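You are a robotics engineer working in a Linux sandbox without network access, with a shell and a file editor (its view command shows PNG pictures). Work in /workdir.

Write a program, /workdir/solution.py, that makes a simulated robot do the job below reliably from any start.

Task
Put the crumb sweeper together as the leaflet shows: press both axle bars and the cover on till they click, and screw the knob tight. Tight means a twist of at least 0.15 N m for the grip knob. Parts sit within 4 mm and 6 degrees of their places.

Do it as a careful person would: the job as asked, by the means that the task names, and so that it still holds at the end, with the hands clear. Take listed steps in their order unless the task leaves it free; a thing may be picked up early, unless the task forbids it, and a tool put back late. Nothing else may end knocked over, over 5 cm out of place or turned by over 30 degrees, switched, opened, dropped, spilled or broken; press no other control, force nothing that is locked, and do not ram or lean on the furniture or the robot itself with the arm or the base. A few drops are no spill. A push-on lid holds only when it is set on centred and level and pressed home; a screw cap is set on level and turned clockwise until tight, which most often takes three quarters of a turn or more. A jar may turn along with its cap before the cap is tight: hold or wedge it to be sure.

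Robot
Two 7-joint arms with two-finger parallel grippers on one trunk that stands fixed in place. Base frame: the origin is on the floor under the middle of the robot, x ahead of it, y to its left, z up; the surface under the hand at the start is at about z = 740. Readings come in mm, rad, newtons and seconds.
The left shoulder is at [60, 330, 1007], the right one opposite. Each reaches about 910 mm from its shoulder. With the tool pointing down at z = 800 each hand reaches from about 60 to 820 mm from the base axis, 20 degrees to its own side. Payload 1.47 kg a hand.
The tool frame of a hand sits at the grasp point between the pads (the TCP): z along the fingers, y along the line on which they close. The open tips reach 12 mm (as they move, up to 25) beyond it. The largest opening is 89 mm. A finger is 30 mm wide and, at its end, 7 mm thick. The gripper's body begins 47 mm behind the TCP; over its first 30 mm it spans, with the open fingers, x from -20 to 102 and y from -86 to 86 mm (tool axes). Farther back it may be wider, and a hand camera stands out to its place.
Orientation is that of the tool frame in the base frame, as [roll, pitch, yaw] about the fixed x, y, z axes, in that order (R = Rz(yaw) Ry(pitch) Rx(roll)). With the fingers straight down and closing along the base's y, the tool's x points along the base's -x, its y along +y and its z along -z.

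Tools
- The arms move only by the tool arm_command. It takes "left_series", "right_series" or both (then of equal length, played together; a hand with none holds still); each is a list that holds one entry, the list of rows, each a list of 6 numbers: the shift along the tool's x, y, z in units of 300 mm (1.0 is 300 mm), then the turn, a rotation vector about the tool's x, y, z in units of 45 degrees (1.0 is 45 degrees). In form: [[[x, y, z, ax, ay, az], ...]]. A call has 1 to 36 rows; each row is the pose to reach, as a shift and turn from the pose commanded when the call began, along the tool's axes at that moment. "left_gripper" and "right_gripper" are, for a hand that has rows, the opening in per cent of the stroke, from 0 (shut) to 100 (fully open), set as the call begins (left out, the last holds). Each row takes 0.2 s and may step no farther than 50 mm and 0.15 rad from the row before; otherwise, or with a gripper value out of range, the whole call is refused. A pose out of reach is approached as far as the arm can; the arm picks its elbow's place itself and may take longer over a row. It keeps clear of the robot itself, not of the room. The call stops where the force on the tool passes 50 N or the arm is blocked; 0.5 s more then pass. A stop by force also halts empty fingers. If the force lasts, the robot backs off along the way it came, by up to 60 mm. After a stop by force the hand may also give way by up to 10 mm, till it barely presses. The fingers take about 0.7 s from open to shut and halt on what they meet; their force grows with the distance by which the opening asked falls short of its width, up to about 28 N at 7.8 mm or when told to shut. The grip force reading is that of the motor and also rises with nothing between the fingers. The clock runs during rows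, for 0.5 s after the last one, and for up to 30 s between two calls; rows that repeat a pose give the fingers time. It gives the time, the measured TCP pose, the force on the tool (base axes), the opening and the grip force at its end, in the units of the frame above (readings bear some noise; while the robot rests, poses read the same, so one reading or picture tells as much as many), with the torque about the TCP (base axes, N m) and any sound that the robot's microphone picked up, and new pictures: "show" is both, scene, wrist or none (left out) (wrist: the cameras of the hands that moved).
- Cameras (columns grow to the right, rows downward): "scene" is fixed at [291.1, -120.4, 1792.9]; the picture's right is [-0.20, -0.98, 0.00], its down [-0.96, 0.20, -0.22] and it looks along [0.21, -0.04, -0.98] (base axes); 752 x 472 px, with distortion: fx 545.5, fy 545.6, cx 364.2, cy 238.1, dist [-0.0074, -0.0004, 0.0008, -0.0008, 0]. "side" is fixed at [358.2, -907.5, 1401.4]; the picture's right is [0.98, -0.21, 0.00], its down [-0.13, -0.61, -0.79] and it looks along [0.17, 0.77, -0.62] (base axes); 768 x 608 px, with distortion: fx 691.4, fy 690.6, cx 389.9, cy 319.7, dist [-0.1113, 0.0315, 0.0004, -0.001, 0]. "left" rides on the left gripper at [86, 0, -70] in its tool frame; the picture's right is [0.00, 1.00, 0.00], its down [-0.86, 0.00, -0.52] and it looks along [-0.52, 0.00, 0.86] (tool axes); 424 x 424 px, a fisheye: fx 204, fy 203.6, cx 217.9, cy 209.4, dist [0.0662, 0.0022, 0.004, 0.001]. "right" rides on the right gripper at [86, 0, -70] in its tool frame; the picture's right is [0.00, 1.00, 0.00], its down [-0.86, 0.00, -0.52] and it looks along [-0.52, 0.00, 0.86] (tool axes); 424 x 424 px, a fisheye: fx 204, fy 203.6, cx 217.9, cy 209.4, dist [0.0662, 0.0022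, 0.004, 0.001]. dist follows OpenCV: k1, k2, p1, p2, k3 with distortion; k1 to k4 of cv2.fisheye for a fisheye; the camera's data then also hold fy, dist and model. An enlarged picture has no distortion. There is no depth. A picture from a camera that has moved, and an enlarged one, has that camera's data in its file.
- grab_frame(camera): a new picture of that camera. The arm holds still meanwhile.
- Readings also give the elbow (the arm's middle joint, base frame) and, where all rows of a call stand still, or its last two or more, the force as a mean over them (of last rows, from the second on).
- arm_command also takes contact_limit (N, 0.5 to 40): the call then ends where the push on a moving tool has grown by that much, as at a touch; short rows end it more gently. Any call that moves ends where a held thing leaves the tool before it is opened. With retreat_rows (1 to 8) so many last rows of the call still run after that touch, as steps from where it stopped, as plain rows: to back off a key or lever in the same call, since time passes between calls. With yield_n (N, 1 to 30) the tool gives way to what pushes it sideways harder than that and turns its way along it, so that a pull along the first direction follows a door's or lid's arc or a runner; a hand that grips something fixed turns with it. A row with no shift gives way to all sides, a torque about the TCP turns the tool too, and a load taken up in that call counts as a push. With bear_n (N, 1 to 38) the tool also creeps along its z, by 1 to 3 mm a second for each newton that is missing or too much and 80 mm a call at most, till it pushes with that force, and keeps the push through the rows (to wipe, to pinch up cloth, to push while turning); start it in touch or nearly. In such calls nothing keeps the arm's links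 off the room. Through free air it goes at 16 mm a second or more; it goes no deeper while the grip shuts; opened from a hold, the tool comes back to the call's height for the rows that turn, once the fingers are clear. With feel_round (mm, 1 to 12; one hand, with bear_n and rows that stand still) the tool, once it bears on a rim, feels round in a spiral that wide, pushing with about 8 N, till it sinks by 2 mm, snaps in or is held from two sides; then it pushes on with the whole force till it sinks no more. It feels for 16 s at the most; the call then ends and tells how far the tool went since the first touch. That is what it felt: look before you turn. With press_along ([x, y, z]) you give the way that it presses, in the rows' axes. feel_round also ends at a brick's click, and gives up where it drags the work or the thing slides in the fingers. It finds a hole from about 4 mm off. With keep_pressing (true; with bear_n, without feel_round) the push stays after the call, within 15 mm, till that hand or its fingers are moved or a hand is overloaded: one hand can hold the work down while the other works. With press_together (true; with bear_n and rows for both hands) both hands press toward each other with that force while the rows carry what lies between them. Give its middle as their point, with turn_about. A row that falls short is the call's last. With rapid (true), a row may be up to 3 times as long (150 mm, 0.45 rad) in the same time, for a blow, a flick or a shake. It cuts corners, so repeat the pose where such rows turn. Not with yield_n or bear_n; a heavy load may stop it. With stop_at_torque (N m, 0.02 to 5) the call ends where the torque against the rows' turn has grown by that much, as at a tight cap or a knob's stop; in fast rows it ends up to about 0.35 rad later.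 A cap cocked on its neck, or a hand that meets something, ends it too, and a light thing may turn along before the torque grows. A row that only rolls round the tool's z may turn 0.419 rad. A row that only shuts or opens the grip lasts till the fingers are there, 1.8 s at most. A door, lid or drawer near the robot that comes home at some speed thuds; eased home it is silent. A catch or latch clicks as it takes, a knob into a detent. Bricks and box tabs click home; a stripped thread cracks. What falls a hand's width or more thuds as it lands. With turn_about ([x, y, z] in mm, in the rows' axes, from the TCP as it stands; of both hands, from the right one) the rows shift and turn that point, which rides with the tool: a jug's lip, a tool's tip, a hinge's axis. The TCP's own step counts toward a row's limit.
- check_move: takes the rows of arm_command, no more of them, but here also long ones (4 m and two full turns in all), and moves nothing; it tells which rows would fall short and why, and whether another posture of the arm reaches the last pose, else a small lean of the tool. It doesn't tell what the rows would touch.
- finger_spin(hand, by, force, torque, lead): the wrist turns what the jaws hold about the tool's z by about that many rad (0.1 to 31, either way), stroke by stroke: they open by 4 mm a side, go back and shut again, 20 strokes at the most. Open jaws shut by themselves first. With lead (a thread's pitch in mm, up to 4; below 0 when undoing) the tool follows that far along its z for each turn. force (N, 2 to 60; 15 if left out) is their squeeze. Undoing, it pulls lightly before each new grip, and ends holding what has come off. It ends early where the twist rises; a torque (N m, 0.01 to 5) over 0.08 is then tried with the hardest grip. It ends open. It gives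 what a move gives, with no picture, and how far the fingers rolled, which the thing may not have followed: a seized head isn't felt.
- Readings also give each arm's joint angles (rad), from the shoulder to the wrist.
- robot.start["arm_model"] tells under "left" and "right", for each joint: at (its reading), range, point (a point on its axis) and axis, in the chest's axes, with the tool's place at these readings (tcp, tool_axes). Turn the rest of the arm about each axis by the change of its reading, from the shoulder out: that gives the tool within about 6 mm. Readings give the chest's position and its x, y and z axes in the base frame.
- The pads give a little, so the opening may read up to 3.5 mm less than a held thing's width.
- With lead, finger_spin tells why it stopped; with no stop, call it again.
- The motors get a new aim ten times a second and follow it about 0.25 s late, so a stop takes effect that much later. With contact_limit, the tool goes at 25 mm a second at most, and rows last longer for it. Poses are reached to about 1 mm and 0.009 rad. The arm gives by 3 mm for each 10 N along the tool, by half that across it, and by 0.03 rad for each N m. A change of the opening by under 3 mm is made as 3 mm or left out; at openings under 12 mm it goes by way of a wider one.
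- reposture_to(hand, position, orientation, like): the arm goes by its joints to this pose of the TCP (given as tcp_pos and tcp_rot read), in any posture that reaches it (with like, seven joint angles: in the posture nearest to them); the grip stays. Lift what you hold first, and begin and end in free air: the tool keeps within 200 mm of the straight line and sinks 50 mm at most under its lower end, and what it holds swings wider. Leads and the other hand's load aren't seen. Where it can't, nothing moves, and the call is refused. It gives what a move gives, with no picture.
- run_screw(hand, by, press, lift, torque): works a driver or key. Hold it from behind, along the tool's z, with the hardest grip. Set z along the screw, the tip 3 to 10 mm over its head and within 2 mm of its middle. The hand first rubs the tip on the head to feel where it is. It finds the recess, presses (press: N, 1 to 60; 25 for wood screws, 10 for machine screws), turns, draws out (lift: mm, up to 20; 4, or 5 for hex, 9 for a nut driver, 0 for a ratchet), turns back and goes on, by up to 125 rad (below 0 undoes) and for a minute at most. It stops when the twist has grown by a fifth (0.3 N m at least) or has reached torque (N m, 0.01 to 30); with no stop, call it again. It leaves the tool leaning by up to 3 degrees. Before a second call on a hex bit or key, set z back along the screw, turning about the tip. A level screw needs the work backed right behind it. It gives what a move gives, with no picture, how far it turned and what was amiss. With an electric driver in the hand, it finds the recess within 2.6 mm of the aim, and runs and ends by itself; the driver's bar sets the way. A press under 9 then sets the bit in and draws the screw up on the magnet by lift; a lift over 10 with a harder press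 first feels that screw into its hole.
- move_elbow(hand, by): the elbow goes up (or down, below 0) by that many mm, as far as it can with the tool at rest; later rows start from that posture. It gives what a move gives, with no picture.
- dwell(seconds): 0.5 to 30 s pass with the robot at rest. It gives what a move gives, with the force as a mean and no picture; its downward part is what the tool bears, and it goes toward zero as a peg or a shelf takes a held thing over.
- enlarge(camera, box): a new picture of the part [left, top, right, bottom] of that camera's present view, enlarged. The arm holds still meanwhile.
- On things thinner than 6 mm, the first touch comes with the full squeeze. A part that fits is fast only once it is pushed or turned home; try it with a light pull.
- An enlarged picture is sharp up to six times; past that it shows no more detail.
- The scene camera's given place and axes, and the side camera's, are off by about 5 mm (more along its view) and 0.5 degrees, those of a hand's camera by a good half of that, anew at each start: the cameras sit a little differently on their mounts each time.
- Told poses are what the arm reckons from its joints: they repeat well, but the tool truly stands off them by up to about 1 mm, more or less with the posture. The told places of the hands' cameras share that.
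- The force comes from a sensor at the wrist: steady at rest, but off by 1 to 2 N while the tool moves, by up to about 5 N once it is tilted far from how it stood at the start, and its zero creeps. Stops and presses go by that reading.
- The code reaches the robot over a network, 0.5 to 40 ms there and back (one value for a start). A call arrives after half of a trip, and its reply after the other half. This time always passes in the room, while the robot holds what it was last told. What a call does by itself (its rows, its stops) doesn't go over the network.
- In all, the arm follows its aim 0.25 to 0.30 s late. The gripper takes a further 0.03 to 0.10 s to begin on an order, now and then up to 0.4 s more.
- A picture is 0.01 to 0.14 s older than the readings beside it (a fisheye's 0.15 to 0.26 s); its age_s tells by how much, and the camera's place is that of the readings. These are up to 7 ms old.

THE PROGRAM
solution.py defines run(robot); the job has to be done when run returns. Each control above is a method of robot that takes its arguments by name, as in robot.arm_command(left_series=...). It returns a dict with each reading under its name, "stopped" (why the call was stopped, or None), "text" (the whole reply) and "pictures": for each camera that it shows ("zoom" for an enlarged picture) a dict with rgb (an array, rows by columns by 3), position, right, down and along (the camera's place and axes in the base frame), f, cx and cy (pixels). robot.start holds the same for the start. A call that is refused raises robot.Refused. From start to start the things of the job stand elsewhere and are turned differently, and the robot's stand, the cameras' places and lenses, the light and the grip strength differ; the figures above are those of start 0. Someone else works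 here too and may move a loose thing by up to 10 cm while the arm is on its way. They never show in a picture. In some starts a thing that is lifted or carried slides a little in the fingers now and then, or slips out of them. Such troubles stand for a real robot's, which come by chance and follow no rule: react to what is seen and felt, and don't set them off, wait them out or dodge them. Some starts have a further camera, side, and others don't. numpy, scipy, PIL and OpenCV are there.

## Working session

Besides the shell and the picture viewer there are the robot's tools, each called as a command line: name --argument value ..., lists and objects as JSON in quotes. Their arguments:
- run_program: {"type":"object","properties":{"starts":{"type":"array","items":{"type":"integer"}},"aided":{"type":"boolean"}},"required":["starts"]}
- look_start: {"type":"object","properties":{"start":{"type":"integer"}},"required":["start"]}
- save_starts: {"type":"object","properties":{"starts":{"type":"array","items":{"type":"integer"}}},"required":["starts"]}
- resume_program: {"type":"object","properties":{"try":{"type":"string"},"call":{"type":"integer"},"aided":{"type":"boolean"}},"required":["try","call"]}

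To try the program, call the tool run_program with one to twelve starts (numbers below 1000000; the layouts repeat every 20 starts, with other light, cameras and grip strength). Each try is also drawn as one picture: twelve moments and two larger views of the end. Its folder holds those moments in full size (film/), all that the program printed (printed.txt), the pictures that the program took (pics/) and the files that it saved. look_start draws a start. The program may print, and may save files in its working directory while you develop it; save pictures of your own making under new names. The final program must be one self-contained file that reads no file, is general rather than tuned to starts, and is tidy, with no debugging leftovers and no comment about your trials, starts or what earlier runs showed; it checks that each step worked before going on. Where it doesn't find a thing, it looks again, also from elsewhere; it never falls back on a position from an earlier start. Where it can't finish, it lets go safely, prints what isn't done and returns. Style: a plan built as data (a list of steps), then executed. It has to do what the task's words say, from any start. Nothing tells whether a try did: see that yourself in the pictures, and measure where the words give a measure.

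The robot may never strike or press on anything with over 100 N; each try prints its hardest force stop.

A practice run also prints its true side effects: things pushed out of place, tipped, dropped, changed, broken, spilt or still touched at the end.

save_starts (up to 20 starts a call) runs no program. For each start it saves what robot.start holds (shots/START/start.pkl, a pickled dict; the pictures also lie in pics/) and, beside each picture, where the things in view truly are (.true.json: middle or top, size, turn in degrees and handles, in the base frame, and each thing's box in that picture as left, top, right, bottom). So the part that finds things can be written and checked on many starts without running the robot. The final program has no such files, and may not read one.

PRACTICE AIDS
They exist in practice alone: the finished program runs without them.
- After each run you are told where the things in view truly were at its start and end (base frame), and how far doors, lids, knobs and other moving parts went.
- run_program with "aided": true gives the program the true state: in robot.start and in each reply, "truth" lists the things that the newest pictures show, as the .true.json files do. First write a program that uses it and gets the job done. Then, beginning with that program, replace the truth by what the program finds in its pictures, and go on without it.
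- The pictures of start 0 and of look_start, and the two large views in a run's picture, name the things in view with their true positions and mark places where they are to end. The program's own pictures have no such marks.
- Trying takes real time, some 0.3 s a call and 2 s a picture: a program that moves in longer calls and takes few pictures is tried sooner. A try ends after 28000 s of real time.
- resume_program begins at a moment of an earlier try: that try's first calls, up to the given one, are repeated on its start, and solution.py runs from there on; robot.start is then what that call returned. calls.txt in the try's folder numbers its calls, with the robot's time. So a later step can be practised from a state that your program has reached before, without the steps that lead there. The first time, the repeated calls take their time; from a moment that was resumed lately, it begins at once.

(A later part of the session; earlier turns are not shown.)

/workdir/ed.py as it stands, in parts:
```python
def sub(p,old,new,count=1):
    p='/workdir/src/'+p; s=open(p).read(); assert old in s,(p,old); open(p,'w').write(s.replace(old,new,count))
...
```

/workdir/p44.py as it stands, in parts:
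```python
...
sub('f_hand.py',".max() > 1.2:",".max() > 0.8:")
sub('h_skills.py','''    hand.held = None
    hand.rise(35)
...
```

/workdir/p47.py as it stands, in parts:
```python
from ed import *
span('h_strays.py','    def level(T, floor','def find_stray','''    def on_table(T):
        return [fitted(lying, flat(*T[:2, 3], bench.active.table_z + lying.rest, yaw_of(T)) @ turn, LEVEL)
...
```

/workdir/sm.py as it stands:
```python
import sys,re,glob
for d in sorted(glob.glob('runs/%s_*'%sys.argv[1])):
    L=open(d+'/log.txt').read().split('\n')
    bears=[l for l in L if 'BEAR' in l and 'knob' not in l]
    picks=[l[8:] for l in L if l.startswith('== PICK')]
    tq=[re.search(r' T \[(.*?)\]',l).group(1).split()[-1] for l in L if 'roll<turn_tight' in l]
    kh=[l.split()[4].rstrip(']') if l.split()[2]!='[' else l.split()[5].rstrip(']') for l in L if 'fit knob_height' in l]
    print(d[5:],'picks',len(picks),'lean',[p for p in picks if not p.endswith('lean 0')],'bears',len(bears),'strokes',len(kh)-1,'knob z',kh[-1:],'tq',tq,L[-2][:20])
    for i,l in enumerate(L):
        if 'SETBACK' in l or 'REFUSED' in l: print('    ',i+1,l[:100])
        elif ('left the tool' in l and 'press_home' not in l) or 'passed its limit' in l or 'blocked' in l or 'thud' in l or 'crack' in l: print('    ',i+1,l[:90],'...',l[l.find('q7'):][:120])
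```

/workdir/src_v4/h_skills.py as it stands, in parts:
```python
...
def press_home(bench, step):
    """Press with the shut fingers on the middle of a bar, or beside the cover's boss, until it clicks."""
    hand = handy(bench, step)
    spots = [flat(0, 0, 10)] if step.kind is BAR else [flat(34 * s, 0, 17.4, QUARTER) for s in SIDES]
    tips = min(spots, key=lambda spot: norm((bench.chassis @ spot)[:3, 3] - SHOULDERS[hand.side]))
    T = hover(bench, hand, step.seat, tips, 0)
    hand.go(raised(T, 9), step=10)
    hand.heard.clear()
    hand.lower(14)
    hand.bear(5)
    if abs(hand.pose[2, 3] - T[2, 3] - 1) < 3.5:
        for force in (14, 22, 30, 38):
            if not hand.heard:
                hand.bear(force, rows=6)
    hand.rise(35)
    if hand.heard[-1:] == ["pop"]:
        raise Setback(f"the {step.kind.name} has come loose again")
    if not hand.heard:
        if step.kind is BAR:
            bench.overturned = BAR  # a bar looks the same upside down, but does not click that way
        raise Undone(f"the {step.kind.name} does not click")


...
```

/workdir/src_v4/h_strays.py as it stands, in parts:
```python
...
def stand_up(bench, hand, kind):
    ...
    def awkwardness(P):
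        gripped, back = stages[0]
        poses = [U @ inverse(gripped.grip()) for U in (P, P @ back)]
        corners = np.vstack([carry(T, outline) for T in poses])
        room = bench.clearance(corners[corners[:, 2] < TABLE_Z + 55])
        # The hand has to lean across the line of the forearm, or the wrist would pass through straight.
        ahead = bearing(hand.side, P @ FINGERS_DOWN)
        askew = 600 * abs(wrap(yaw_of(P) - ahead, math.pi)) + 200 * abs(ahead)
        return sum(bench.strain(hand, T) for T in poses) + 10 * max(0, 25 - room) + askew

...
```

```bash
cd /workdir && python3 - <<'E'
from ed import *
sub('h_strays.py','10 * max(0, 25 - room) + askew','40 * max(0, 35 - room) + askew')
sub('h_skills.py','(14, 22, 30, 38)','(14, 22, 29, 35)')
E
grep -n "STRAY\|DROPPED\|SETBACK\|PUSHED\|NEIGH\|SHORT\|passed its\|blocked" runs/028_start{5,7,14}/log.txt | cut -c6-190; ./mk.sh
```

```text
028_start5/log.txt:22:DROPPED wheel axle by
028_start5/log.txt:23:SETBACK injected
028_start5/log.txt:37:STRAY wheel axle ('up', '[440.41 -188.18 748.64] yaw 85.92 tilt 0.00', 'room 0') truth ([441.0, -188.0, 749.0], 112)
028_start5/log.txt:42:PUSHED True
028_start5/log.txt:54:STRAY wheel axle ('up', '[432.06 -277.87 748.48] yaw -101.25 tilt 0.00', 'room 25') truth ([432.0, -278.0, 749.0], 112)
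028_start5/log.txt:101:DROPPED wheel axle by
028_start5/log.txt:102:SETBACK injected
028_start5/log.txt:115:STRAY wheel axle ('up', '[477.02 -145.82 749.17] yaw 91.33 tilt 0.00', 'room 8') truth ([477.0, -145.0, 749.0], 2)
028_start5/log.txt:132:STRAY wheel axle ('up', '[399.70 -61.06 749.16] yaw 133.60 tilt 0.00', 'room 57') truth ([399.0, -61.0, 749.0], 0)
028_start5/log.txt:242:DROPPED comb tip
028_start5/log.txt:243:SETBACK injected
028_start5/log.txt:256:STRAY comb ('rolled0', '[436.81 -17.50 744.48] yaw 48.28 tilt 0.01', 'room 38') truth ([438.0, -18.0, 744.0], 90)
028_start5/log.txt:288:STRAY comb ('up', '[419.72 -299.55 751.32] yaw -179.72 tilt 0.01', 'room 58') truth ([421.0, -301.0, 751.0], 0)
028_start5/log.txt:334:DROPPED crumb pan on
028_start5/log.txt:335:SETBACK injected
028_start5/log.txt:346:STRAY crumb pan ('up', '[521.83 -85.37 765.51] yaw 162.10 tilt 12.78', 'room 0') truth ([523.0, -84.0, 768.0], 14)
028_start5/log.txt:363:STRAY crumb pan ('up', '[421.94 1.29 752.00] yaw 134.85 tilt 0.01', 'room 55') truth ([420.0, 1.0, 752.0], 0)
028_start5/log.txt:409:DROPPED crumb pan on
028_start5/log.txt:410:SETBACK injected
028_start5/log.txt:421:STRAY crumb pan ('up', '[513.99 -124.45 775.38] yaw 165.46 tilt 8.24', 'room 0') truth ([514.0, -124.0, 777.0], 9)
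028_start5/log.txt:438:STRAY crumb pan ('up', '[420.15 0.15 751.55] yaw -136.03 tilt 0.01', 'room 57') truth ([421.0, -1.0, 752.0], 0)
028_start7/log.txt:22:DROPPED wheel axle by
028_start7/log.txt:23:SETBACK injected
028_start7/log.txt:35:STRAY wheel axle ('up', '[481.10 259.19 748.92] yaw -178.89 tilt 0.01', 'room 25') truth ([480.0, 259.0, 749.0], 70)
028_start7/log.txt:82:DROPPED wheel axle by
028_start7/log.txt:83:SETBACK injected
028_start7/log.txt:98:STRAY wheel axle ('up', '[476.72 -47.54 748.91] yaw -179.90 tilt 0.00', 'room 17') truth ([477.0, -47.0, 749.0], 89)
028_start7/log.txt:116:STRAY wheel axle ('up', '[419.36 159.62 748.92] yaw -135.30 tilt 0.00', 'room 53') truth ([420.0, 160.0, 749.0], 90)
028_start7/log.txt:226:DROPPED comb tip
028_start7/log.txt:227:SETBACK injected
028_start7/log.txt:236:STRAY comb ('up', '[457.29 158.19 751.22] yaw 172.47 tilt 0.01', 'room 76') truth ([457.0, 159.0, 751.0], 0)
028_start7/log.txt:282:DROPPED crumb pan on
028_start7/log.txt:283:SETBACK injected
028_start7/log.txt:296:STRAY crumb pan ('up', '[430.87 -1.85 768.60] yaw 94.14 tilt 7.38', 'room 0') truth ([431.0, -2.0, 771.0], 8)
028_start7/log.txt:315:STRAY crumb pan ('up', '[460.53 140.19 751.65] yaw 179.39 tilt 0.01', 'room 55') truth ([459.0, 140.0, 752.0], 0)
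028_start7/log.txt:361:DROPPED crumb pan on
028_start7/log.txt:362:SETBACK injected
028_start7/log.txt:373:STRAY crumb pan ('up', '[454.25 18.02 767.02] yaw -107.47 tilt 22.24', 'room 0') truth ([454.0, 18.0, 767.0], 23)
028_start7/log.txt:390:STRAY crumb pan ('up', '[460.66 161.40 752.15] yaw 45.50 tilt 0.03', 'room 55') truth ([461.0, 161.0, 752.0], 0)
028_start7/log.txt:437:DROPPED axle bar tip
028_start7/log.txt:438:SETBACK injected
028_start7/log.txt:453:STRAY axle bar ('rolled0', '[538.98 -91.66 745.30] yaw -0.28 tilt 0.01', 'room 58') truth ([540.0, -92.0, 745.0], 90)
028_start7/log.txt:479:SHORT 741.4520483483744 False
028_start7/log.txt:492:STRAY axle bar ('up', '[390.59 149.78 745.28] yaw -135.57 tilt 0.01', 'room 33') truth ([391.0, 150.0, 745.0], 180)
028_start7/log.txt:534:SETBACK the axle bar does not click
028_start7/log.txt:545:STRAY axle bar ('up', '[511.49 67.49 765.10] yaw -179.64 tilt 1.29', 'room 0') truth ([512.0, 68.0, 765.0], 180)
028_start7/log.txt:566:STRAY axle bar ('up', '[460.86 140.74 744.75] yaw -179.64 tilt 0.01', 'room 60') truth None
028_start7/log.txt:612:SHORT 3.3656368291419922 True
028_start7/log.txt:616:STRAY axle bar ('up', '[641.33 274.42 744.78] yaw 179.64 tilt 0.01', 'room 197') truth ([641.0, 275.0, 745.0], 0)
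028_start7/log.txt:621:SETBACK the axle bar is not where it was
028_start14/log.txt:53:DROPPED wheel axle by
028_start14/log.txt:54:SETBACK injected
028_start14/log.txt:63:STRAY wheel axle None truth ([541.0, -73.0, 749.0], 4)
028_start14/log.txt:70:STRAY wheel axle None truth ([482.0, -133.0, 749.0], 52)
028_start14/log.txt:79:STRAY wheel axle ('up', '[482.42 -133.54 749.12] yaw 90.01 tilt 0.00', 'room 3') truth ([482.0, -133.0, 749.0], 52)
028_start14/log.txt:85:PUSHED True
028_start14/log.txt:93:STRAY wheel axle None truth ([482.0, -14.0, 749.0], 45)
028_start14/log.txt:99:STRAY wheel axle None truth ([482.0, -14.0, 749.0], 45)
028_start14/log.txt:108:STRAY wheel axle ('up', '[482.00 -14.11 749.05] yaw 89.85 tilt 0.00', 'room 4') truth ([482.0, -14.0, 749.0], 45)
028_start14/log.txt:122:SHORT 3.661266623905204 True
028_start14/log.txt:126:STRAY wheel axle None truth ([420.0, 20.0, 749.0], 45)
028_start14/log.txt:132:STRAY wheel axle None truth ([420.0, 20.0, 749.0], 45)
028_start14/log.txt:137:STRAY wheel axle ('up', '[420.02 19.43 749.05] yaw 134.63 tilt 0.01', 'room 52') truth ([420.0, 20.0, 749.0], 45)
028_start14/log.txt:143:SETBACK the wheel axle is not where it was
028_start14/log.txt:283:DROPPED crumb pan on
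028_start14/log.txt:284:SETBACK injected
028_start14/log.txt:297:STRAY crumb pan ('up', '[607.84 -80.72 764.77] yaw -176.35 tilt 22.69', 'room 0') truth ([608.0, -80.0, 765.0], 23)
028_start14/log.txt:314:STRAY crumb pan ('up', '[440.05 1.35 753.03] yaw 44.74 tilt 0.01', 'room 65') truth ([439.0, 0.0, 752.0], 0)
028_start14/log.txt:361:DROPPED crumb pan on
028_start14/log.txt:362:SETBACK injected
028_start14/log.txt:373:STRAY crumb pan ('rolled0', '[542.78 -187.42 773.13] yaw -15.19 tilt 14.30', 'room 0') truth ([541.0, -189.0, 769.0], 46)
028_start14/log.txt:379:SETBACK the fingers have missed the crumb pan
028_start14/log.txt:390:STRAY crumb pan ('up', '[539.88 -201.86 766.87] yaw 165.75 tilt 22.12', 'room 0') truth ([539.0, -202.0, 766.0], 20)
028_start14/log.txt:407:STRAY crumb pan ('up', '[440.40 0.82 752.94] yaw 45.16 tilt 0.01', 'room 70') truth ([440.0, 0.0, 752.0], 0)
028_start14/log.txt:493:DROPPED axle bar tip
028_start14/log.txt:494:SETBACK injected
028_start14/log.txt:503:STRAY axle bar None truth ([502.0, -155.0, 765.0], 0)
028_start14/log.txt:510:STRAY axle bar ('up', '[439.35 -0.06 745.99] yaw -135.99 tilt 0.01', 'room 79') truth ([439.0, 0.0, 745.0], 0)
```

run_program --starts '[140,141,142,143,144,145,146,147,148,149,151,154]'

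```text
start 140: the program ran to its end; ended at 559 s after 371 calls; force stops 0; side effects: none; picture: runs/029_start140/film.png
truly, at the start (base frame, mm): sweeper chassis middle [493.0, -165.0, 754.0], turned -91.0 degrees; wheel axle middle [690.0, 103.0, 749.0], turned -71.0 degrees; brush roller middle [585.0, -147.0, 752.0], turned 24.0 degrees; crumb pan middle [665.0, -32.0, 752.0], turned 97.0 degrees; wheel axle middle [425.0, 76.0, 749.0], turned 136.0 degrees; brush roller middle [350.0, -64.0, 752.0], turned 148.0 degrees; crumb pan middle [471.0, -18.0, 752.0], turned 61.0 degrees; brush comb middle [436.0, 179.0, 751.0], turned 179.0 degrees; axle bar middle [397.0, -250.0, 745.0], turned -95.0 degrees; axle bar middle [673.0, -215.0, 745.0], turned -84.0 degrees; sweeper cover middle [571.0, -444.0, 762.0], turned 131.0 degrees; grip knob middle [332.0, -155.0, 757.0], turned 62.0 degrees
truly, at the end (base frame, mm): sweeper chassis middle [499.0, -163.0, 754.0], turned -91.0 degrees; wheel axle middle [497.0, -240.0, 749.0], turned -91.0 degrees; brush roller middle [498.0, -182.0, 752.0], turned 89.0 degrees; crumb pan middle [498.0, -212.0, 755.0], turned 89.0 degrees; wheel axle middle [500.0, -86.0, 749.0], turned 89.0 degrees; brush roller middle [499.0, -144.0, 752.0], turned -91.0 degrees; crumb pan middle [499.0, -113.0, 755.0], turned 89.0 degrees; brush comb middle [498.0, -163.0, 758.0], turned 90.0 degrees; axle bar middle [458.0, -162.0, 765.0], turned -91.0 degrees; axle bar middle [540.0, -163.0, 765.0], turned -91.0 degrees; sweeper cover middle [499.0, -163.0, 778.0], turned 89.0 degrees; grip knob middle [499.0, -163.0, 806.0], turned 23.0 degrees; toothpick pot middle [380.0, 665.0, 770.0], turned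 -90.0 degrees; soy sauce cruet middle [420.0, 750.0, 783.0], turned -90.0 degrees; white dish middle [585.0, 595.0, 748.0], turned -90.0 degrees; vinegar cruet middle [510.0, 745.0, 783.0], turned -90.0 degrees
The sweeper is put together and its knob is tight.

start 141: the program ran to its end; ended at 535 s after 360 calls; force stops 0; side effects: none; picture: runs/029_start141/film.png
truly, at the start (base frame, mm): sweeper chassis middle [415.0, -49.0, 754.0], turned -71.0 degrees; wheel axle middle [458.0, 155.0, 749.0], turned 63.0 degrees; brush roller middle [295.0, 134.0, 752.0], turned -39.0 degrees; crumb pan middle [556.0, 88.0, 752.0], turned 75.0 degrees; wheel axle middle [551.0, -114.0, 749.0], turned 31.0 degrees; brush roller middle [245.0, -43.0, 752.0], turned -4.0 degrees; crumb pan middle [576.0, 221.0, 752.0], turned -24.0 degrees; brush comb middle [342.0, 218.0, 751.0], turned -96.0 degrees; axle bar middle [610.0, -135.0, 745.0], turned 85.0 degrees; axle bar middle [295.0, -39.0, 745.0], turned -95.0 degrees; sweeper cover middle [513.0, -357.0, 762.0], turned -42.0 degrees; grip knob middle [342.0, -320.0, 757.0], turned -69.0 degrees; leaflet middle [787.0, -132.0, 873.0], turned -91.0 degrees
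truly, at the end (base frame, mm): sweeper chassis middle [420.0, -48.0, 754.0], turned -70.0 degrees; wheel axle middle [394.0, 24.0, 749.0], turned 110.0 degrees; brush roller middle [427.0, -66.0, 752.0], turned -70.0 degrees; crumb pan middle [404.0, -1.0, 755.0], turned 109.0 degrees; wheel axle middle [446.0, -121.0, 749.0], turned 110.0 degrees; brush roller middle [414.0, -30.0, 752.0], turned 109.0 degrees; crumb pan middle [437.0, -95.0, 755.0], turned -70.0 degrees; brush comb middle [420.0, -48.0, 758.0], turned -70.0 degrees; axle bar middle [459.0, -34.0, 765.0], turned 110.0 degrees; axle bar middle [382.0, -62.0, 765.0], turned -71.0 degrees; sweeper cover middle [420.0, -48.0, 778.0], turned -70.0 degrees; grip knob middle [420.0, -48.0, 806.0], turned -51.0 degrees; toothpick pot middle [330.0, 765.0, 770.0], turned -90.0 degrees; white dish middle [535.0, 695.0, 748.0], turned -90.0 degrees; tasting cup middle [305.0, -890.0, 757.0], turned -90.0 degrees
The sweeper is put together and its knob is tight.

start 142: the program ran to its end; ended at 545 s after 363 calls; force stops 0; side effects: none; picture: runs/029_start142/film.png
truly, at the start (base frame, mm): sweeper chassis middle [495.0, 13.0, 754.0], turned -88.0 degrees; wheel axle middle [615.0, -41.0, 749.0], turned -54.0 degrees; brush roller middle [349.0, 329.0, 752.0], turned -109.0 degrees; crumb pan middle [632.0, 275.0, 752.0], turned -97.0 degrees; wheel axle middle [353.0, 255.0, 749.0], turned -118.0 degrees; brush roller middle [632.0, 42.0, 752.0], turned 85.0 degrees; crumb pan middle [461.0, 224.0, 752.0], turned -24.0 degrees; brush comb middle [445.0, 320.0, 751.0], turned 159.0 degrees; axle bar middle [289.0, 39.0, 745.0], turned -82.0 degrees; axle bar middle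 [343.0, 35.0, 745.0], turned -96.0 degrees; sweeper cover middle [498.0, -217.0, 762.0], turned 173.0 degrees; grip knob middle [323.0, -194.0, 757.0], turned -155.0 degrees
truly, at the end (base frame, mm): sweeper chassis middle [505.0, 16.0, 754.0], turned -86.0 degrees; wheel axle middle [509.0, -61.0, 749.0], turned 94.0 degrees; brush roller middle [503.0, 35.0, 752.0], turned -86.0 degrees; crumb pan middle [507.0, -34.0, 755.0], turned -86.0 degrees; wheel axle middle [500.0, 93.0, 749.0], turned -86.0 degrees; brush roller middle [506.0, -3.0, 752.0], turned -86.0 degrees; crumb pan middle [501.0, 64.0, 755.0], turned -86.0 degrees; brush comb middle [505.0, 16.0, 758.0], turned 94.0 degrees; axle bar middle [464.0, 13.0, 765.0], turned -86.0 degrees; axle bar middle [546.0, 19.0, 765.0], turned -86.0 degrees; sweeper cover middle [505.0, 16.0, 778.0], turned 94.0 degrees; grip knob middle [505.0, 16.0, 806.0], turned -150.0 degrees; tasting cup middle [355.0, -790.0, 757.0], turned -90.0 degrees; funnel lid middle [445.0, -800.0, 748.0], turned -90.0 degrees; toothpick pot middle [380.0, 865.0, 770.0], turned -90.0 degrees; tasting cup middle [355.0, -865.0, 757.0], turned -90.0 degrees
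put in the cover: the cover is not where it was
The sweeper is put together and its knob is tight.

start 143: the program ran to its end; ended at 587 s after 384 calls; force stops 0; side effects: none; picture: runs/029_start143/film.png
truly, at the start (base frame, mm): sweeper chassis middle [529.0, -31.0, 754.0], turned -23.0 degrees; wheel axle middle [444.0, 115.0, 749.0], turned -111.0 degrees; brush roller middle [406.0, 213.0, 752.0], turned 38.0 degrees; crumb pan middle [701.0, 230.0, 752.0], turned 83.0 degrees; wheel axle middle [553.0, 301.0, 749.0], turned 178.0 degrees; brush roller middle [733.0, 64.0, 752.0], turned -15.0 degrees; crumb pan middle [706.0, -66.0, 752.0], turned -164.0 degrees; brush comb middle [672.0, 74.0, 751.0], turned -168.0 degrees; axle bar middle [373.0, -215.0, 745.0], turned 91.0 degrees; axle bar middle [335.0, 85.0, 745.0], turned 96.0 degrees; sweeper cover middle [553.0, -375.0, 762.0], turned 69.0 degrees; grip knob middle [596.0, -194.0, 757.0], turned 94.0 degrees
truly, at the end (base frame, mm): sweeper chassis middle [535.0, -25.0, 754.0], turned -21.0 degrees; wheel axle middle [462.0, 2.0, 749.0], turned -21.0 degrees; brush roller middle [516.0, -19.0, 752.0], turned -21.0 degrees; crumb pan middle [488.0, -8.0, 755.0], turned -21.0 degrees; wheel axle middle [607.0, -54.0, 749.0], turned -21.0 degrees; brush roller middle [552.0, -33.0, 752.0], turned -21.0 degrees; crumb pan middle [581.0, -43.0, 755.0], turned 159.0 degrees; brush comb middle [535.0, -26.0, 758.0], turned 159.0 degrees; axle bar middle [550.0, 13.0, 765.0], turned -21.0 degrees; axle bar middle [520.0, -64.0, 765.0], turned -21.0 degrees; sweeper cover middle [535.0, -25.0, 778.0], turned 159.0 degrees; grip knob middle [535.0, -25.0, 806.0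], turned 125.0 degrees; toothpick pot middle [430.0, 815.0, 770.0], turned -90.0 degrees; tasting cup middle [405.0, -840.0, 757.0], turned -90.0 degrees; white dish middle [635.0, 745.0, 748.0], turned -90.0 degrees; funnel lid middle [495.0, -850.0, 748.0], turned -90.0 degrees
set on the grip knob: the grip knob is not where it was
set on the grip knob: the grip knob is not where it was
The sweeper is put together and its knob is tight.

start 144: the program ran to its end; ended at 576 s after 378 calls; force stops 0; side effects: none; picture: runs/029_start144/film.png
truly, at the start (base frame, mm): sweeper chassis middle [506.0, -28.0, 754.0], turned -111.0 degrees; wheel axle middle [482.0, 149.0, 749.0], turned -10.0 degrees; brush roller middle [370.0, -216.0, 752.0], turned 159.0 degrees; crumb pan middle [695.0, 201.0, 752.0], turned 34.0 degrees; wheel axle middle [385.0, 251.0, 749.0], turned -20.0 degrees; brush roller middle [557.0, 235.0, 752.0], turned 84.0 degrees; crumb pan middle [625.0, 126.0, 752.0], turned -17.0 degrees; brush comb middle [507.0, 356.0, 751.0], turned 50.0 degrees; axle bar middle [346.0, 13.0, 745.0], turned 93.0 degrees; axle bar middle [394.0, -20.0, 745.0], turned -81.0 degrees; sweeper cover middle [495.0, -358.0, 762.0], turned 102.0 degrees; grip knob middle [637.0, -88.0, 757.0], turned 135.0 degrees; leaflet middle [834.0, -68.0, 873.0], turned -91.0 degrees
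truly, at the end (base frame, mm): sweeper chassis middle [515.0, -27.0, 754.0], turned -110.0 degrees; wheel axle middle [542.0, 45.0, 749.0], turned -110.0 degrees; brush roller middle [520.0, -9.0, 752.0], turned 70.0 degrees; crumb pan middle [497.0, -74.0, 755.0], turned 70.0 degrees; wheel axle middle [488.0, -100.0, 749.0], turned -110.0 degrees; brush roller middle [507.0, -45.0, 752.0], turned 70.0 degrees; crumb pan middle [532.0, 19.0, 755.0], turned 70.0 degrees; brush comb middle [515.0, -27.0, 758.0], turned 70.0 degrees; axle bar middle [553.0, -41.0, 765.0], turned 70.0 degrees; axle bar middle [476.0, -13.0, 765.0], turned -110.0 degrees; sweeper cover middle [515.0, -27.0, 778.0], turned 70.0 degrees; grip knob middle [515.0, -27.0, 806.0], turned 103.0 degrees; toothpick pot middle [430.0, 815.0, 770.0], turned -90.0 degrees; tasting cup middle [405.0, -840.0, 757.0], turned -90.0 degrees; white dish middle [635.0, 745.0, 748.0], turned -90.0 degrees; funnel lid middle [495.0, -850.0, 748.0], turned -90.0 degrees
put in the crumb pan: the crumb pan is not where it was
The sweeper is put together and its knob is tight.

start 145: the program ran to its end; ended at 625 s after 406 calls; force stops 0; side effects: none; picture: runs/029_start145/film.png
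truly, at the start (base frame, mm): sweeper chassis middle [540.0, -150.0, 754.0], turned -90.0 degrees; wheel axle middle [425.0, -53.0, 749.0], turned -162.0 degrees; brush roller middle [412.0, -196.0, 752.0], turned -28.0 degrees; crumb pan middle [662.0, 58.0, 752.0], turned 103.0 degrees; wheel axle middle [616.0, 157.0, 749.0], turned -86.0 degrees; brush roller middle [368.0, 63.0, 752.0], turned 67.0 degrees; crumb pan middle [590.0, 36.0, 752.0], turned 6.0 degrees; brush comb middle [410.0, 176.0, 751.0], turned -127.0 degrees; axle bar middle [654.0, -145.0, 745.0], turned -108.0 degrees; axle bar middle [499.0, 77.0, 745.0], turned 102.0 degrees; sweeper cover middle [658.0, -438.0, 762.0], turned -92.0 degrees; grip knob middle [553.0, -412.0, 757.0], turned -174.0 degrees; leaflet middle [863.0, -59.0, 873.0], turned -98.0 degrees
truly, at the end (base frame, mm): sweeper chassis middle [549.0, -145.0, 754.0], turned -90.0 degrees; wheel axle middle [549.0, -68.0, 749.0], turned -90.0 degrees; brush roller middle [548.0, -126.0, 752.0], turned -90.0 degrees; crumb pan middle [548.0, -194.0, 755.0], turned 89.0 degrees; wheel axle middle [547.0, -222.0, 749.0], turned 90.0 degrees; brush roller middle [548.0, -164.0, 752.0], turned 90.0 degrees; crumb pan middle [549.0, -96.0, 755.0], turned -89.0 degrees; brush comb middle [548.0, -145.0, 758.0], turned 89.0 degrees; axle bar middle [508.0, -145.0, 765.0], turned -90.0 degrees; axle bar middle [590.0, -145.0, 765.0], turned 90.0 degrees; sweeper cover middle [549.0, -145.0, 778.0], turned -90.0 degrees; grip knob middle [549.0, -145.0, 806.0], turned -173.0 degrees; toothpick pot middle [430.0, 715.0, 770.0], turned -90.0 degrees; soy sauce cruet middle [470.0, 800.0, 783.0], turned -90.0 degrees; white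 dish middle [635.0, 645.0, 748.0], turned -90.0 degrees; vinegar cruet middle [560.0, 795.0, 783.0], turned -90.0 degrees
put in the wheel axle: the wheel axle is not where it was
put in the wheel axle: the wheel axle is not where it was
put in the wheel axle: the fingers met something at the wheel axle
The sweeper is put together and its knob is tight.

start 146: the program ran to its end; ended at 548 s after 365 calls; force stops 0; side effects: none; picture: runs/029_start146/film.png
truly, at the start (base frame, mm): sweeper chassis middle [381.0, -76.0, 754.0], turned 112.0 degrees; wheel axle middle [270.0, 214.0, 749.0], turned -67.0 degrees; brush roller middle [346.0, 143.0, 752.0], turned 88.0 degrees; crumb pan middle [628.0, -26.0, 752.0], turned 26.0 degrees; wheel axle middle [462.0, 139.0, 749.0], turned 82.0 degrees; brush roller middle [525.0, 37.0, 752.0], turned 137.0 degrees; crumb pan middle [431.0, 187.0, 752.0], turned -92.0 degrees; brush comb middle [456.0, 345.0, 751.0], turned 63.0 degrees; axle bar middle [368.0, 78.0, 745.0], turned -168.0 degrees; axle bar middle [275.0, -178.0, 745.0], turned -92.0 degrees; sweeper cover middle [538.0, -361.0, 762.0], turned 46.0 degrees; grip knob middle [387.0, -377.0, 757.0], turned -105.0 degrees; leaflet middle [789.0, -114.0, 873.0], turned -89.0 degrees
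truly, at the end (base frame, mm): sweeper chassis middle [388.0, -75.0, 754.0], turned 113.0 degrees; wheel axle middle [358.0, -4.0, 749.0], turned -67.0 degrees; brush roller middle [396.0, -93.0, 752.0], turned 113.0 degrees; crumb pan middle [407.0, -121.0, 755.0], turned 113.0 degrees; wheel axle middle [419.0, -146.0, 749.0], turned 113.0 degrees; brush roller middle [380.0, -58.0, 752.0], turned 113.0 degrees; crumb pan middle [368.0, -30.0, 755.0], turned -66.0 degrees; brush comb middle [387.0, -76.0, 758.0], turned 113.0 degrees; axle bar middle [425.0, -59.0, 765.0], turned 114.0 degrees; axle bar middle [350.0, -91.0, 765.0], turned -67.0 degrees; sweeper cover middle [388.0, -75.0, 778.0], turned 113.0 degrees; grip knob middle [388.0, -75.0, 806.0], turned -75.0 degrees; white dish middle [535.0, 745.0, 748.0], turned -90.0 degrees; toothpick pot middle [330.0, 815.0, 770.0], turned -90.0 degrees; tasting cup middle [305.0, -840.0, 757.0], turned -90.0 degrees; funnel lid middle [395.0, -850.0, 748.0], turned -90.0 degrees
The sweeper is put together and its knob is tight.

start 147: the program ran to its end; ended at 546 s after 364 calls; force stops 0; side effects: none; picture: runs/029_start147/film.png
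truly, at the start (base frame, mm): sweeper chassis middle [510.0, 26.0, 754.0], turned 180.0 degrees; wheel axle middle [386.0, 189.0, 749.0], turned -126.0 degrees; brush roller middle [593.0, 123.0, 752.0], turned -90.0 degrees; crumb pan middle [690.0, 283.0, 752.0], turned -25.0 degrees; wheel axle middle [581.0, 251.0, 749.0], turned -52.0 degrees; brush roller middle [439.0, 368.0, 752.0], turned -141.0 degrees; crumb pan middle [571.0, -81.0, 752.0], turned 45.0 degrees; brush comb middle [566.0, 378.0, 751.0], turned 53.0 degrees; axle bar middle [377.0, -17.0, 745.0], turned -89.0 degrees; axle bar middle [319.0, 10.0, 745.0], turned -90.0 degrees; sweeper cover middle [589.0, -239.0, 762.0], turned 157.0 degrees; grip knob middle [340.0, -212.0, 757.0], turned 92.0 degrees
truly, at the end (base frame, mm): sweeper chassis middle [518.0, 24.0, 754.0], turned -179.0 degrees; wheel axle middle [595.0, 27.0, 749.0], turned -179.0 degrees; brush roller middle [537.0, 25.0, 752.0], turned -179.0 degrees; crumb pan middle [468.0, 23.0, 755.0], turned -179.0 degrees; wheel axle middle [440.0, 23.0, 749.0], turned -179.0 degrees; brush roller middle [498.0, 24.0, 752.0], turned -179.0 degrees; crumb pan middle [568.0, 26.0, 755.0], turned 1.0 degrees; brush comb middle [517.0, 24.0, 758.0], turned 1.0 degrees; axle bar middle [518.0, -17.0, 765.0], turned 1.0 degrees; axle bar middle [517.0, 65.0, 765.0], turned 1.0 degrees; sweeper cover middle [518.0, 24.0, 778.0], turned -179.0 degrees; grip knob middle [518.0, 24.0, 806.0], turned 97.0 degrees; tasting cup middle [355.0, -790.0, 757.0], turned -90.0 degrees; funnel lid middle [445.0, -800.0, 748.0], turned -90.0 degrees; filter disc middle [540.0, -805.0, 767.0], turned -90.0 degrees; tasting cup middle [355.0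, -865.0, 757.0], turned -90.0 degrees
The sweeper is put together and its knob is tight.

start 148: the program ran to its end; ended at 594 s after 393 calls; force stops 0; side effects: none; picture: runs/029_start148/film.png
truly, at the start (base frame, mm): sweeper chassis middle [552.0, -123.0, 754.0], turned -93.0 degrees; wheel axle middle [391.0, 29.0, 749.0], turned 166.0 degrees; brush roller middle [677.0, -208.0, 752.0], turned -139.0 degrees; crumb pan middle [700.0, -67.0, 752.0], turned 106.0 degrees; wheel axle middle [413.0, 141.0, 749.0], turned -67.0 degrees; brush roller middle [569.0, 171.0, 752.0], turned -80.0 degrees; crumb pan middle [736.0, 51.0, 752.0], turned 14.0 degrees; brush comb middle [658.0, 35.0, 751.0], turned -133.0 degrees; axle bar middle [377.0, -118.0, 745.0], turned -120.0 degrees; axle bar middle [453.0, -181.0, 745.0], turned 91.0 degrees; sweeper cover middle [531.0, -412.0, 762.0], turned -80.0 degrees; grip knob middle [361.0, -249.0, 757.0], turned -5.0 degrees
truly, at the end (base frame, mm): sweeper chassis middle [560.0, -118.0, 754.0], turned -90.0 degrees; wheel axle middle [560.0, -41.0, 749.0], turned 90.0 degrees; brush roller middle [559.0, -99.0, 752.0], turned -90.0 degrees; crumb pan middle [559.0, -70.0, 755.0], turned 90.0 degrees; brush roller middle [560.0, -137.0, 752.0], turned -89.0 degrees; crumb pan middle [560.0, -167.0, 755.0], turned 90.0 degrees; brush comb middle [560.0, -118.0, 758.0], turned -90.0 degrees; sweeper cover middle [560.0, -118.0, 778.0], turned -90.0 degrees; grip knob middle [560.0, -118.0, 806.0], turned 38.0 degrees; toothpick pot middle [430.0, 765.0, 770.0], turned -90.0 degrees; white dish middle [635.0, 695.0, 748.0], turned -90.0 degrees; soy sauce cruet middle [470.0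, 850.0, 783.0], turned -90.0 degrees; vinegar cruet middle [560.0, 845.0, 783.0], turned -90.0 degrees
The sweeper is put together and its knob is tight.

start 149: the program ran to its end; ended at 527 s after 357 calls; force stops 0; side effects: none; picture: runs/029_start149/film.png
truly, at the start (base frame, mm): sweeper chassis middle [428.0, -85.0, 754.0], turned -97.0 degrees; wheel axle middle [406.0, 315.0, 749.0], turned -138.0 degrees; brush roller middle [584.0, -73.0, 752.0], turned -58.0 degrees; crumb pan middle [583.0, 293.0, 752.0], turned -59.0 degrees; wheel axle middle [343.0, 94.0, 749.0], turned 160.0 degrees; brush roller middle [477.0, 141.0, 752.0], turned 10.0 degrees; crumb pan middle [568.0, 159.0, 752.0], turned -83.0 degrees; brush comb middle [409.0, 132.0, 751.0], turned -167.0 degrees; axle bar middle [339.0, -83.0, 745.0], turned -83.0 degrees; axle bar middle [278.0, -13.0, 745.0], turned 92.0 degrees; sweeper cover middle [510.0, -363.0, 762.0], turned 61.0 degrees; grip knob middle [563.0, -191.0, 757.0], turned -95.0 degrees; leaflet middle [804.0, -7.0, 873.0], turned -84.0 degrees
truly, at the end (base frame, mm): sweeper chassis middle [433.0, -87.0, 754.0], turned -95.0 degrees; wheel axle middle [426.0, -164.0, 749.0], turned -95.0 degrees; brush roller middle [432.0, -107.0, 752.0], turned -95.0 degrees; crumb pan middle [429.0, -136.0, 755.0], turned -95.0 degrees; wheel axle middle [440.0, -11.0, 749.0], turned 85.0 degrees; brush roller middle [435.0, -68.0, 752.0], turned 85.0 degrees; crumb pan middle [437.0, -39.0, 755.0], turned -95.0 degrees; brush comb middle [433.0, -88.0, 758.0], turned -95.0 degrees; axle bar middle [392.0, -84.0, 765.0], turned -95.0 degrees; axle bar middle [474.0, -91.0, 765.0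], turned 85.0 degrees; sweeper cover middle [433.0, -87.0, 778.0], turned 85.0 degrees; grip knob middle [433.0, -87.0, 806.0], turned -54.0 degrees; white dish middle [535.0, 745.0, 748.0], turned -90.0 degrees; toothpick pot middle [330.0, 815.0, 770.0], turned -90.0 degrees; tasting cup middle [305.0, -840.0, 757.0], turned -90.0 degrees; funnel lid middle [395.0, -850.0, 748.0], turned -90.0 degrees
The sweeper is put together and its knob is tight.

start 151: the program ran to its end; ended at 564 s after 370 calls; force stops 0; side effects: none; picture: runs/029_start151/film.png
truly, at the start (base frame, mm): sweeper chassis middle [500.0, -206.0, 754.0], turned -180.0 degrees; wheel axle middle [660.0, -101.0, 749.0], turned 163.0 degrees; brush roller middle [394.0, 182.0, 752.0], turned 6.0 degrees; crumb pan middle [517.0, 203.0, 752.0], turned 104.0 degrees; wheel axle middle [480.0, 22.0, 749.0], turned -57.0 degrees; brush roller middle [493.0, -66.0, 752.0], turned 82.0 degrees; crumb pan middle [588.0, 36.0, 752.0], turned -94.0 degrees; brush comb middle [607.0, 133.0, 751.0], turned 99.0 degrees; axle bar middle [369.0, -134.0, 745.0], turned -89.0 degrees; axle bar middle [327.0, -82.0, 745.0], turned -95.0 degrees; sweeper cover middle [521.0, -433.0, 762.0], turned 163.0 degrees; grip knob middle [326.0, -297.0, 757.0], turned -17.0 degrees
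truly, at the end (base frame, mm): sweeper chassis middle [504.0, -206.0, 754.0], turned 178.0 degrees; wheel axle middle [427.0, -204.0, 749.0], turned 179.0 degrees; brush roller middle [485.0, -206.0, 752.0], turned -1.0 degrees; crumb pan middle [455.0, -205.0, 755.0], turned -1.0 degrees; wheel axle middle [582.0, -209.0, 749.0], turned -2.0 degrees; brush roller middle [524.0, -207.0, 752.0], turned 179.0 degrees; crumb pan middle [554.0, -207.0, 755.0], turned -2.0 degrees; brush comb middle [505.0, -206.0, 758.0], turned -2.0 degrees; axle bar middle [505.0, -165.0, 765.0], turned -2.0 degrees; axle bar middle [503.0, -247.0, 765.0], turned 178.0 degrees; sweeper cover middle [504.0, -206.0, 778.0], turned 178.0 degrees; grip knob middle [504.0, -206.0, 806.0], turned -21.0 degrees; white dish middle [585.0, 645.0, 748.0], turned -90.0 degrees; vinegar cruet middle [510.0, 795.0, 783.0], turned -90.0 degrees
The sweeper is put together and its knob is tight.

start 154: the program ran to its end; ended at 539 s after 364 calls; force stops 0; side effects: none; picture: runs/029_start154/film.png
truly, at the start (base frame, mm): sweeper chassis middle [540.0, -150.0, 754.0], turned -90.0 degrees; wheel axle middle [506.0, 34.0, 749.0], turned -35.0 degrees; brush roller middle [595.0, 125.0, 752.0], turned -93.0 degrees; crumb pan middle [605.0, 219.0, 752.0], turned 137.0 degrees; wheel axle middle [400.0, -37.0, 749.0], turned 101.0 degrees; brush roller middle [434.0, 141.0, 752.0], turned -166.0 degrees; crumb pan middle [602.0, 29.0, 752.0], turned 81.0 degrees; brush comb middle [401.0, -89.0, 751.0], turned -70.0 degrees; axle bar middle [404.0, -218.0, 745.0], turned 142.0 degrees; axle bar middle [653.0, -216.0, 745.0], turned 118.0 degrees; sweeper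 cover middle [568.0, -459.0, 762.0], turned -4.0 degrees; grip knob middle [480.0, -334.0, 757.0], turned 33.0 degrees
truly, at the end (base frame, mm): sweeper chassis middle [548.0, -147.0, 754.0], turned -88.0 degrees; wheel axle middle [549.0, -224.0, 749.0], turned 92.0 degrees; brush roller middle [548.0, -166.0, 752.0], turned -88.0 degrees; crumb pan middle [549.0, -196.0, 755.0], turned 92.0 degrees; wheel axle middle [546.0, -70.0, 749.0], turned 92.0 degrees; brush roller middle [547.0, -128.0, 752.0], turned 92.0 degrees; crumb pan middle [547.0, -98.0, 755.0], turned 92.0 degrees; brush comb middle [547.0, -147.0, 758.0], turned -88.0 degrees; axle bar middle [507.0, -148.0, 765.0], turned 92.0 degrees; axle bar middle [589.0, -146.0, 765.0], turned -88.0 degrees; sweeper cover middle [548.0, -147.0, 778.0], turned 92.0 degrees; grip knob middle [548.0, -147.0, 806.0], turned 37.0 degrees; white dish middle [635.0, 645.0, 748.0], turned -90.0 degrees
put in the wheel axle: the wheel axle is not where it was
The sweeper is put together and its knob is tight.
```

```bash
cd /workdir; python3 sm.py 029; grep -n "SETBACK" -B5 -A3 runs/029_start145/log.txt | cut -c1-200;  grep -n "STRAY\|SURVEY\|PUSHED" runs/029_start145/log.txt | cut -c1-250; grep -n "SETBACK" -B5 -A10 runs/029_start143/log.txt | cut -c1-200
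```

```text
029_start140 picks 11 lean [] bears 12 strokes 10 knob z ['48.06'] tq ['0.25'] END real 1055 s
029_start141 picks 11 lean [] bears 10 strokes 10 knob z ['48.17'] tq ['0.25', '0.27'] END real 1074 s
029_start142 picks 12 lean [] bears 10 strokes 10 knob z ['47.92'] tq ['0.29'] END real 1054 s
     312 SETBACK the cover is not where it was
029_start143 picks 14 lean ['brush roller left lean 0.15'] bears 11 strokes 10 knob z ['48.25'] tq ['0.29'] END real 1101 s
     373 SETBACK the grip knob is not where it was
     379 SETBACK the grip knob is not where it was
029_start144 picks 12 lean [] bears 12 strokes 10 knob z ['48.09'] tq ['0.26', '0.28'] END real 1111 s
     202 SETBACK the crumb pan is not where it was
029_start145 picks 14 lean [] bears 10 strokes 10 knob z ['48.18'] tq ['0.27', '0.36'] END real 1118 s
     11 SETBACK the wheel axle is not where it was
     17 SETBACK the wheel axle is not where it was
     59 SETBACK the fingers met something at the wheel axle
029_start146 picks 11 lean [] bears 11 strokes 10 knob z ['48.96'] tq ['0.22', '0.25'] END real 1072 s
029_start147 picks 11 lean [] bears 11 strokes 10 knob z ['48.22'] tq ['0.25'] END real 1090 s
029_start148 picks 12 lean ['crumb pan left lean 0.15'] bears 13 strokes 10 knob z ['48.40'] tq ['0.25', '0.37'] END real 1096 s
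029_start149 picks 11 lean [] bears 10 strokes 10 knob z ['47.75'] tq ['0.27'] END real 1020 s
029_start151 picks 11 lean [] bears 11 strokes 10 knob z ['47.96'] tq ['0.22', '0.25', '0.33'] END real 1111 s
029_start154 picks 12 lean [] bears 10 strokes 10 knob z ['47.46'] tq ['0.26'] END real 1077 s
     14 SETBACK the wheel axle is not where it was
6-== PICK wheel axle left lean 0
7-#5 28s travel<approach<pick l [610.90 158.30 819.80] yaw 4.13 tilt 0.15 F [ 0.  -0.2 -0.4] T [0.02 0.   0.  ] o 27.6 q7 0.45
8-#6 pic left look<sight<pick
9-      fit look [610.43 155.87 821.60] yaw 4.20 tilt 0.21 sup 1.00 n 153
10-      fit fit_on_table [614.73 139.01 749.00] yaw 13.00 tilt 0.00 sup 0.09 n 127
11:SETBACK the wheel axle is not where it was
12-#7 31s rise<free_hand<run l [610.80 158.10 850.10] yaw 4.13 tilt 0.15 F [ 0.2 -0.2  0.1] T [0.03 0.03 0.  ] o 27.6 q7 0.45
13-== PICK wheel axle left lean 0
14-#8 33s travel<approach<pick l [653.40 117.40 819.80] yaw 1.09 tilt 0.03 F [0.1 0.  0.1] T [0.01 0.03 0.  ] o 27.6 q7 0.44
15-#9 pic left look<sight<pick
16-      fit fit_on_table [648.88 96.24 749.00] yaw 4.89 tilt 0.00 sup 0.38 n 99
17:SETBACK the wheel axle is not where it was
18-#10 35s rise<free_hand<run l [653.50 117.70 850.00] yaw 0.97 tilt 0.03 F [0. 0. 0.] T [0.01 0.   0.  ] o 27.6 q7 0.44
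19-== PICK wheel axle left lean 0
20-#11 39s travel<approach<pick l [419.60 -50.80 820.20] yaw -72.19 tilt 0.09 F [ 0.1 -0.1 -0.1] T [0.01 0.02 0.01] o 27.6 q7 -0.25
--
54-#33 65s pick<pick<fetch l [672.80 84.10 789.40] yaw 3.67 tilt 0.12 F [ 0.1 -0.2  0.1] T [0.03 0.02 0.01] o 17.5 q7 0.50
55-#34 pic left look<sight<pick
56-      fit fit_on_table [672.75 83.96 748.28] yaw 4.22 tilt 0.00 sup 0.80 n 162
57-#35 66s pick<pick<fetch l [673.60 84.00 788.00] yaw 4.18 tilt 0.15 F [-0.2  0.3  2.6] T [-0.03  0.09  0.  ] o 17.5 q7 0.51
58-#36 67s lower<grasp<pick l [673.90 83.60 788.10] yaw 4.18 tilt 0.43 F [0.5 0.2 1.8] T [-0.01  0.    0.02] o 17.5 q7 0.51 STOP row 3 (
59:SETBACK the fingers met something at the wheel axle
60-#37 68s rise<free_hand<run l [673.00 84.20 817.40] yaw 4.18 tilt 0.24 F [ 0.1 -0.2  0. ] T [0.03 0.01 0.01] o 17.5 q7 0.51
61-#38 72s travel<park<use l [379.90 519.90 999.40] yaw 60.10 tilt 0.18 F [-0.1  0.   0. ] T [ 0.01 -0.01  0.01] o 17.5 q7 0.61
62-#39 pic scene overviews<find_stray<recover
5:SURVEY [535.26 -147.73 739.99] yaw 90.08 tilt 0.01 [('cover', 652, -434), ('bar', 494, 78), ('bar', 648, -142), ('pan', 655, 58), ('pan', 584, 36), ('roller', 407, -193), ('roller', 363, 63), ('axle', 420, -51), ('axle', 611, 158), ('comb', 405, 17
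70:STRAY wheel axle ('up', '[672.77 84.75 748.21] yaw -175.74 tilt 0.01', 'room 0') truth None
75:PUSHED True
85:STRAY wheel axle ('up', '[731.32 88.93 748.21] yaw -175.84 tilt 0.01', 'room 0') truth None
102:STRAY wheel axle ('up', '[401.32 -58.89 748.29] yaw 135.72 tilt 0.00', 'room 52') truth None
368-#249 369s rise<press_home<run r [501.20 -15.80 831.20] yaw 66.18 tilt 0.03 F [ 0.2  0.2 -0.3] T [-0.04  0.03  0.02] o 0.0 q7 -0.45
369-== PICK grip knob right lean 0
370-#250 372s travel<approach<pick r [602.70 -180.60 830.80] yaw 0.11 tilt 0.02 F [ 0.1  0.2 -0.2] T [-0.03  0.01  0.02] o 61.2 q7 0.26
371-#251 pic right look<sight<pick
372-      fit fit_on_table [626.04 -203.74 740.38] yaw -0.17 tilt 0.00 sup 0.03 n 80
373:SETBACK the grip knob is not where it was
374-#252 374s rise<free_hand<run r [602.40 -179.90 860.90] yaw 0.11 tilt 0.02 F [ 0.3  0.1 -0.4] T [-0.02  0.03  0.03] o 61.2 q7 0.26
375-== PICK grip knob right lean 0
376-#253 376s travel<approach<pick r [656.60 -210.60 830.70] yaw 0.11 tilt 0.02 F [ 0.2  0.3 -0.4] T [-0.05  0.03  0.02] o 61.2 q7 0.18
377-#254 pic right look<sight<pick
378-      fit fit_on_table [683.68 -219.57 740.38] yaw -0.22 tilt 0.00 sup 0.11 n 83
379:SETBACK the grip knob is not where it was
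380-#255 378s rise<free_hand<run r [656.40 -210.60 860.50] yaw 0.11 tilt 0.02 F [ 0.2  0.2 -0.4] T [-0.04  0.03  0.03] o 61.2 q7 0.18
381-== PICK grip knob right lean 0
382-#256 379s travel<approach<pick r [689.20 -219.90 830.30] yaw -0.92 tilt 0.12 F [ 0.1 -0.3 -0.1] T [0.04 0.02 0.03] o 61.2 q7 0.17
383-#257 pic right look<sight<pick
384-      fit fit_on_table [689.59 -219.41 740.38] yaw -2.47 tilt 0.00 sup 0.98 n 82
385-#258 380s pick<pick<fetch r [689.50 -219.20 806.50] yaw -2.58 tilt 0.02 F [ 0.1  0.1 -0.5] T [-0.01  0.02  0.03] o 61.2 q7 0.20
386-#259 pic right look<sight<pick
387-      fit fit_on_table [689.95 -219.77 740.39] yaw -3.80 tilt 0.00 sup 0.92 n 93
388-#260 381s pick<pick<fetch r [690.20 -219.80 802.80] yaw -3.67 tilt 0.03 F [ 0.2  0.2 -0.4] T [-0.04  0.02  0.02] o 61.2 q7 0.22
389-#261 383s lower<grasp<pick r [690.20 -219.80 780.30] yaw -3.55 tilt 0.03 F [-0.3  0.2  0. ] T [-0.04 -0.05  0.02] o 61.2 q7 0.21
```

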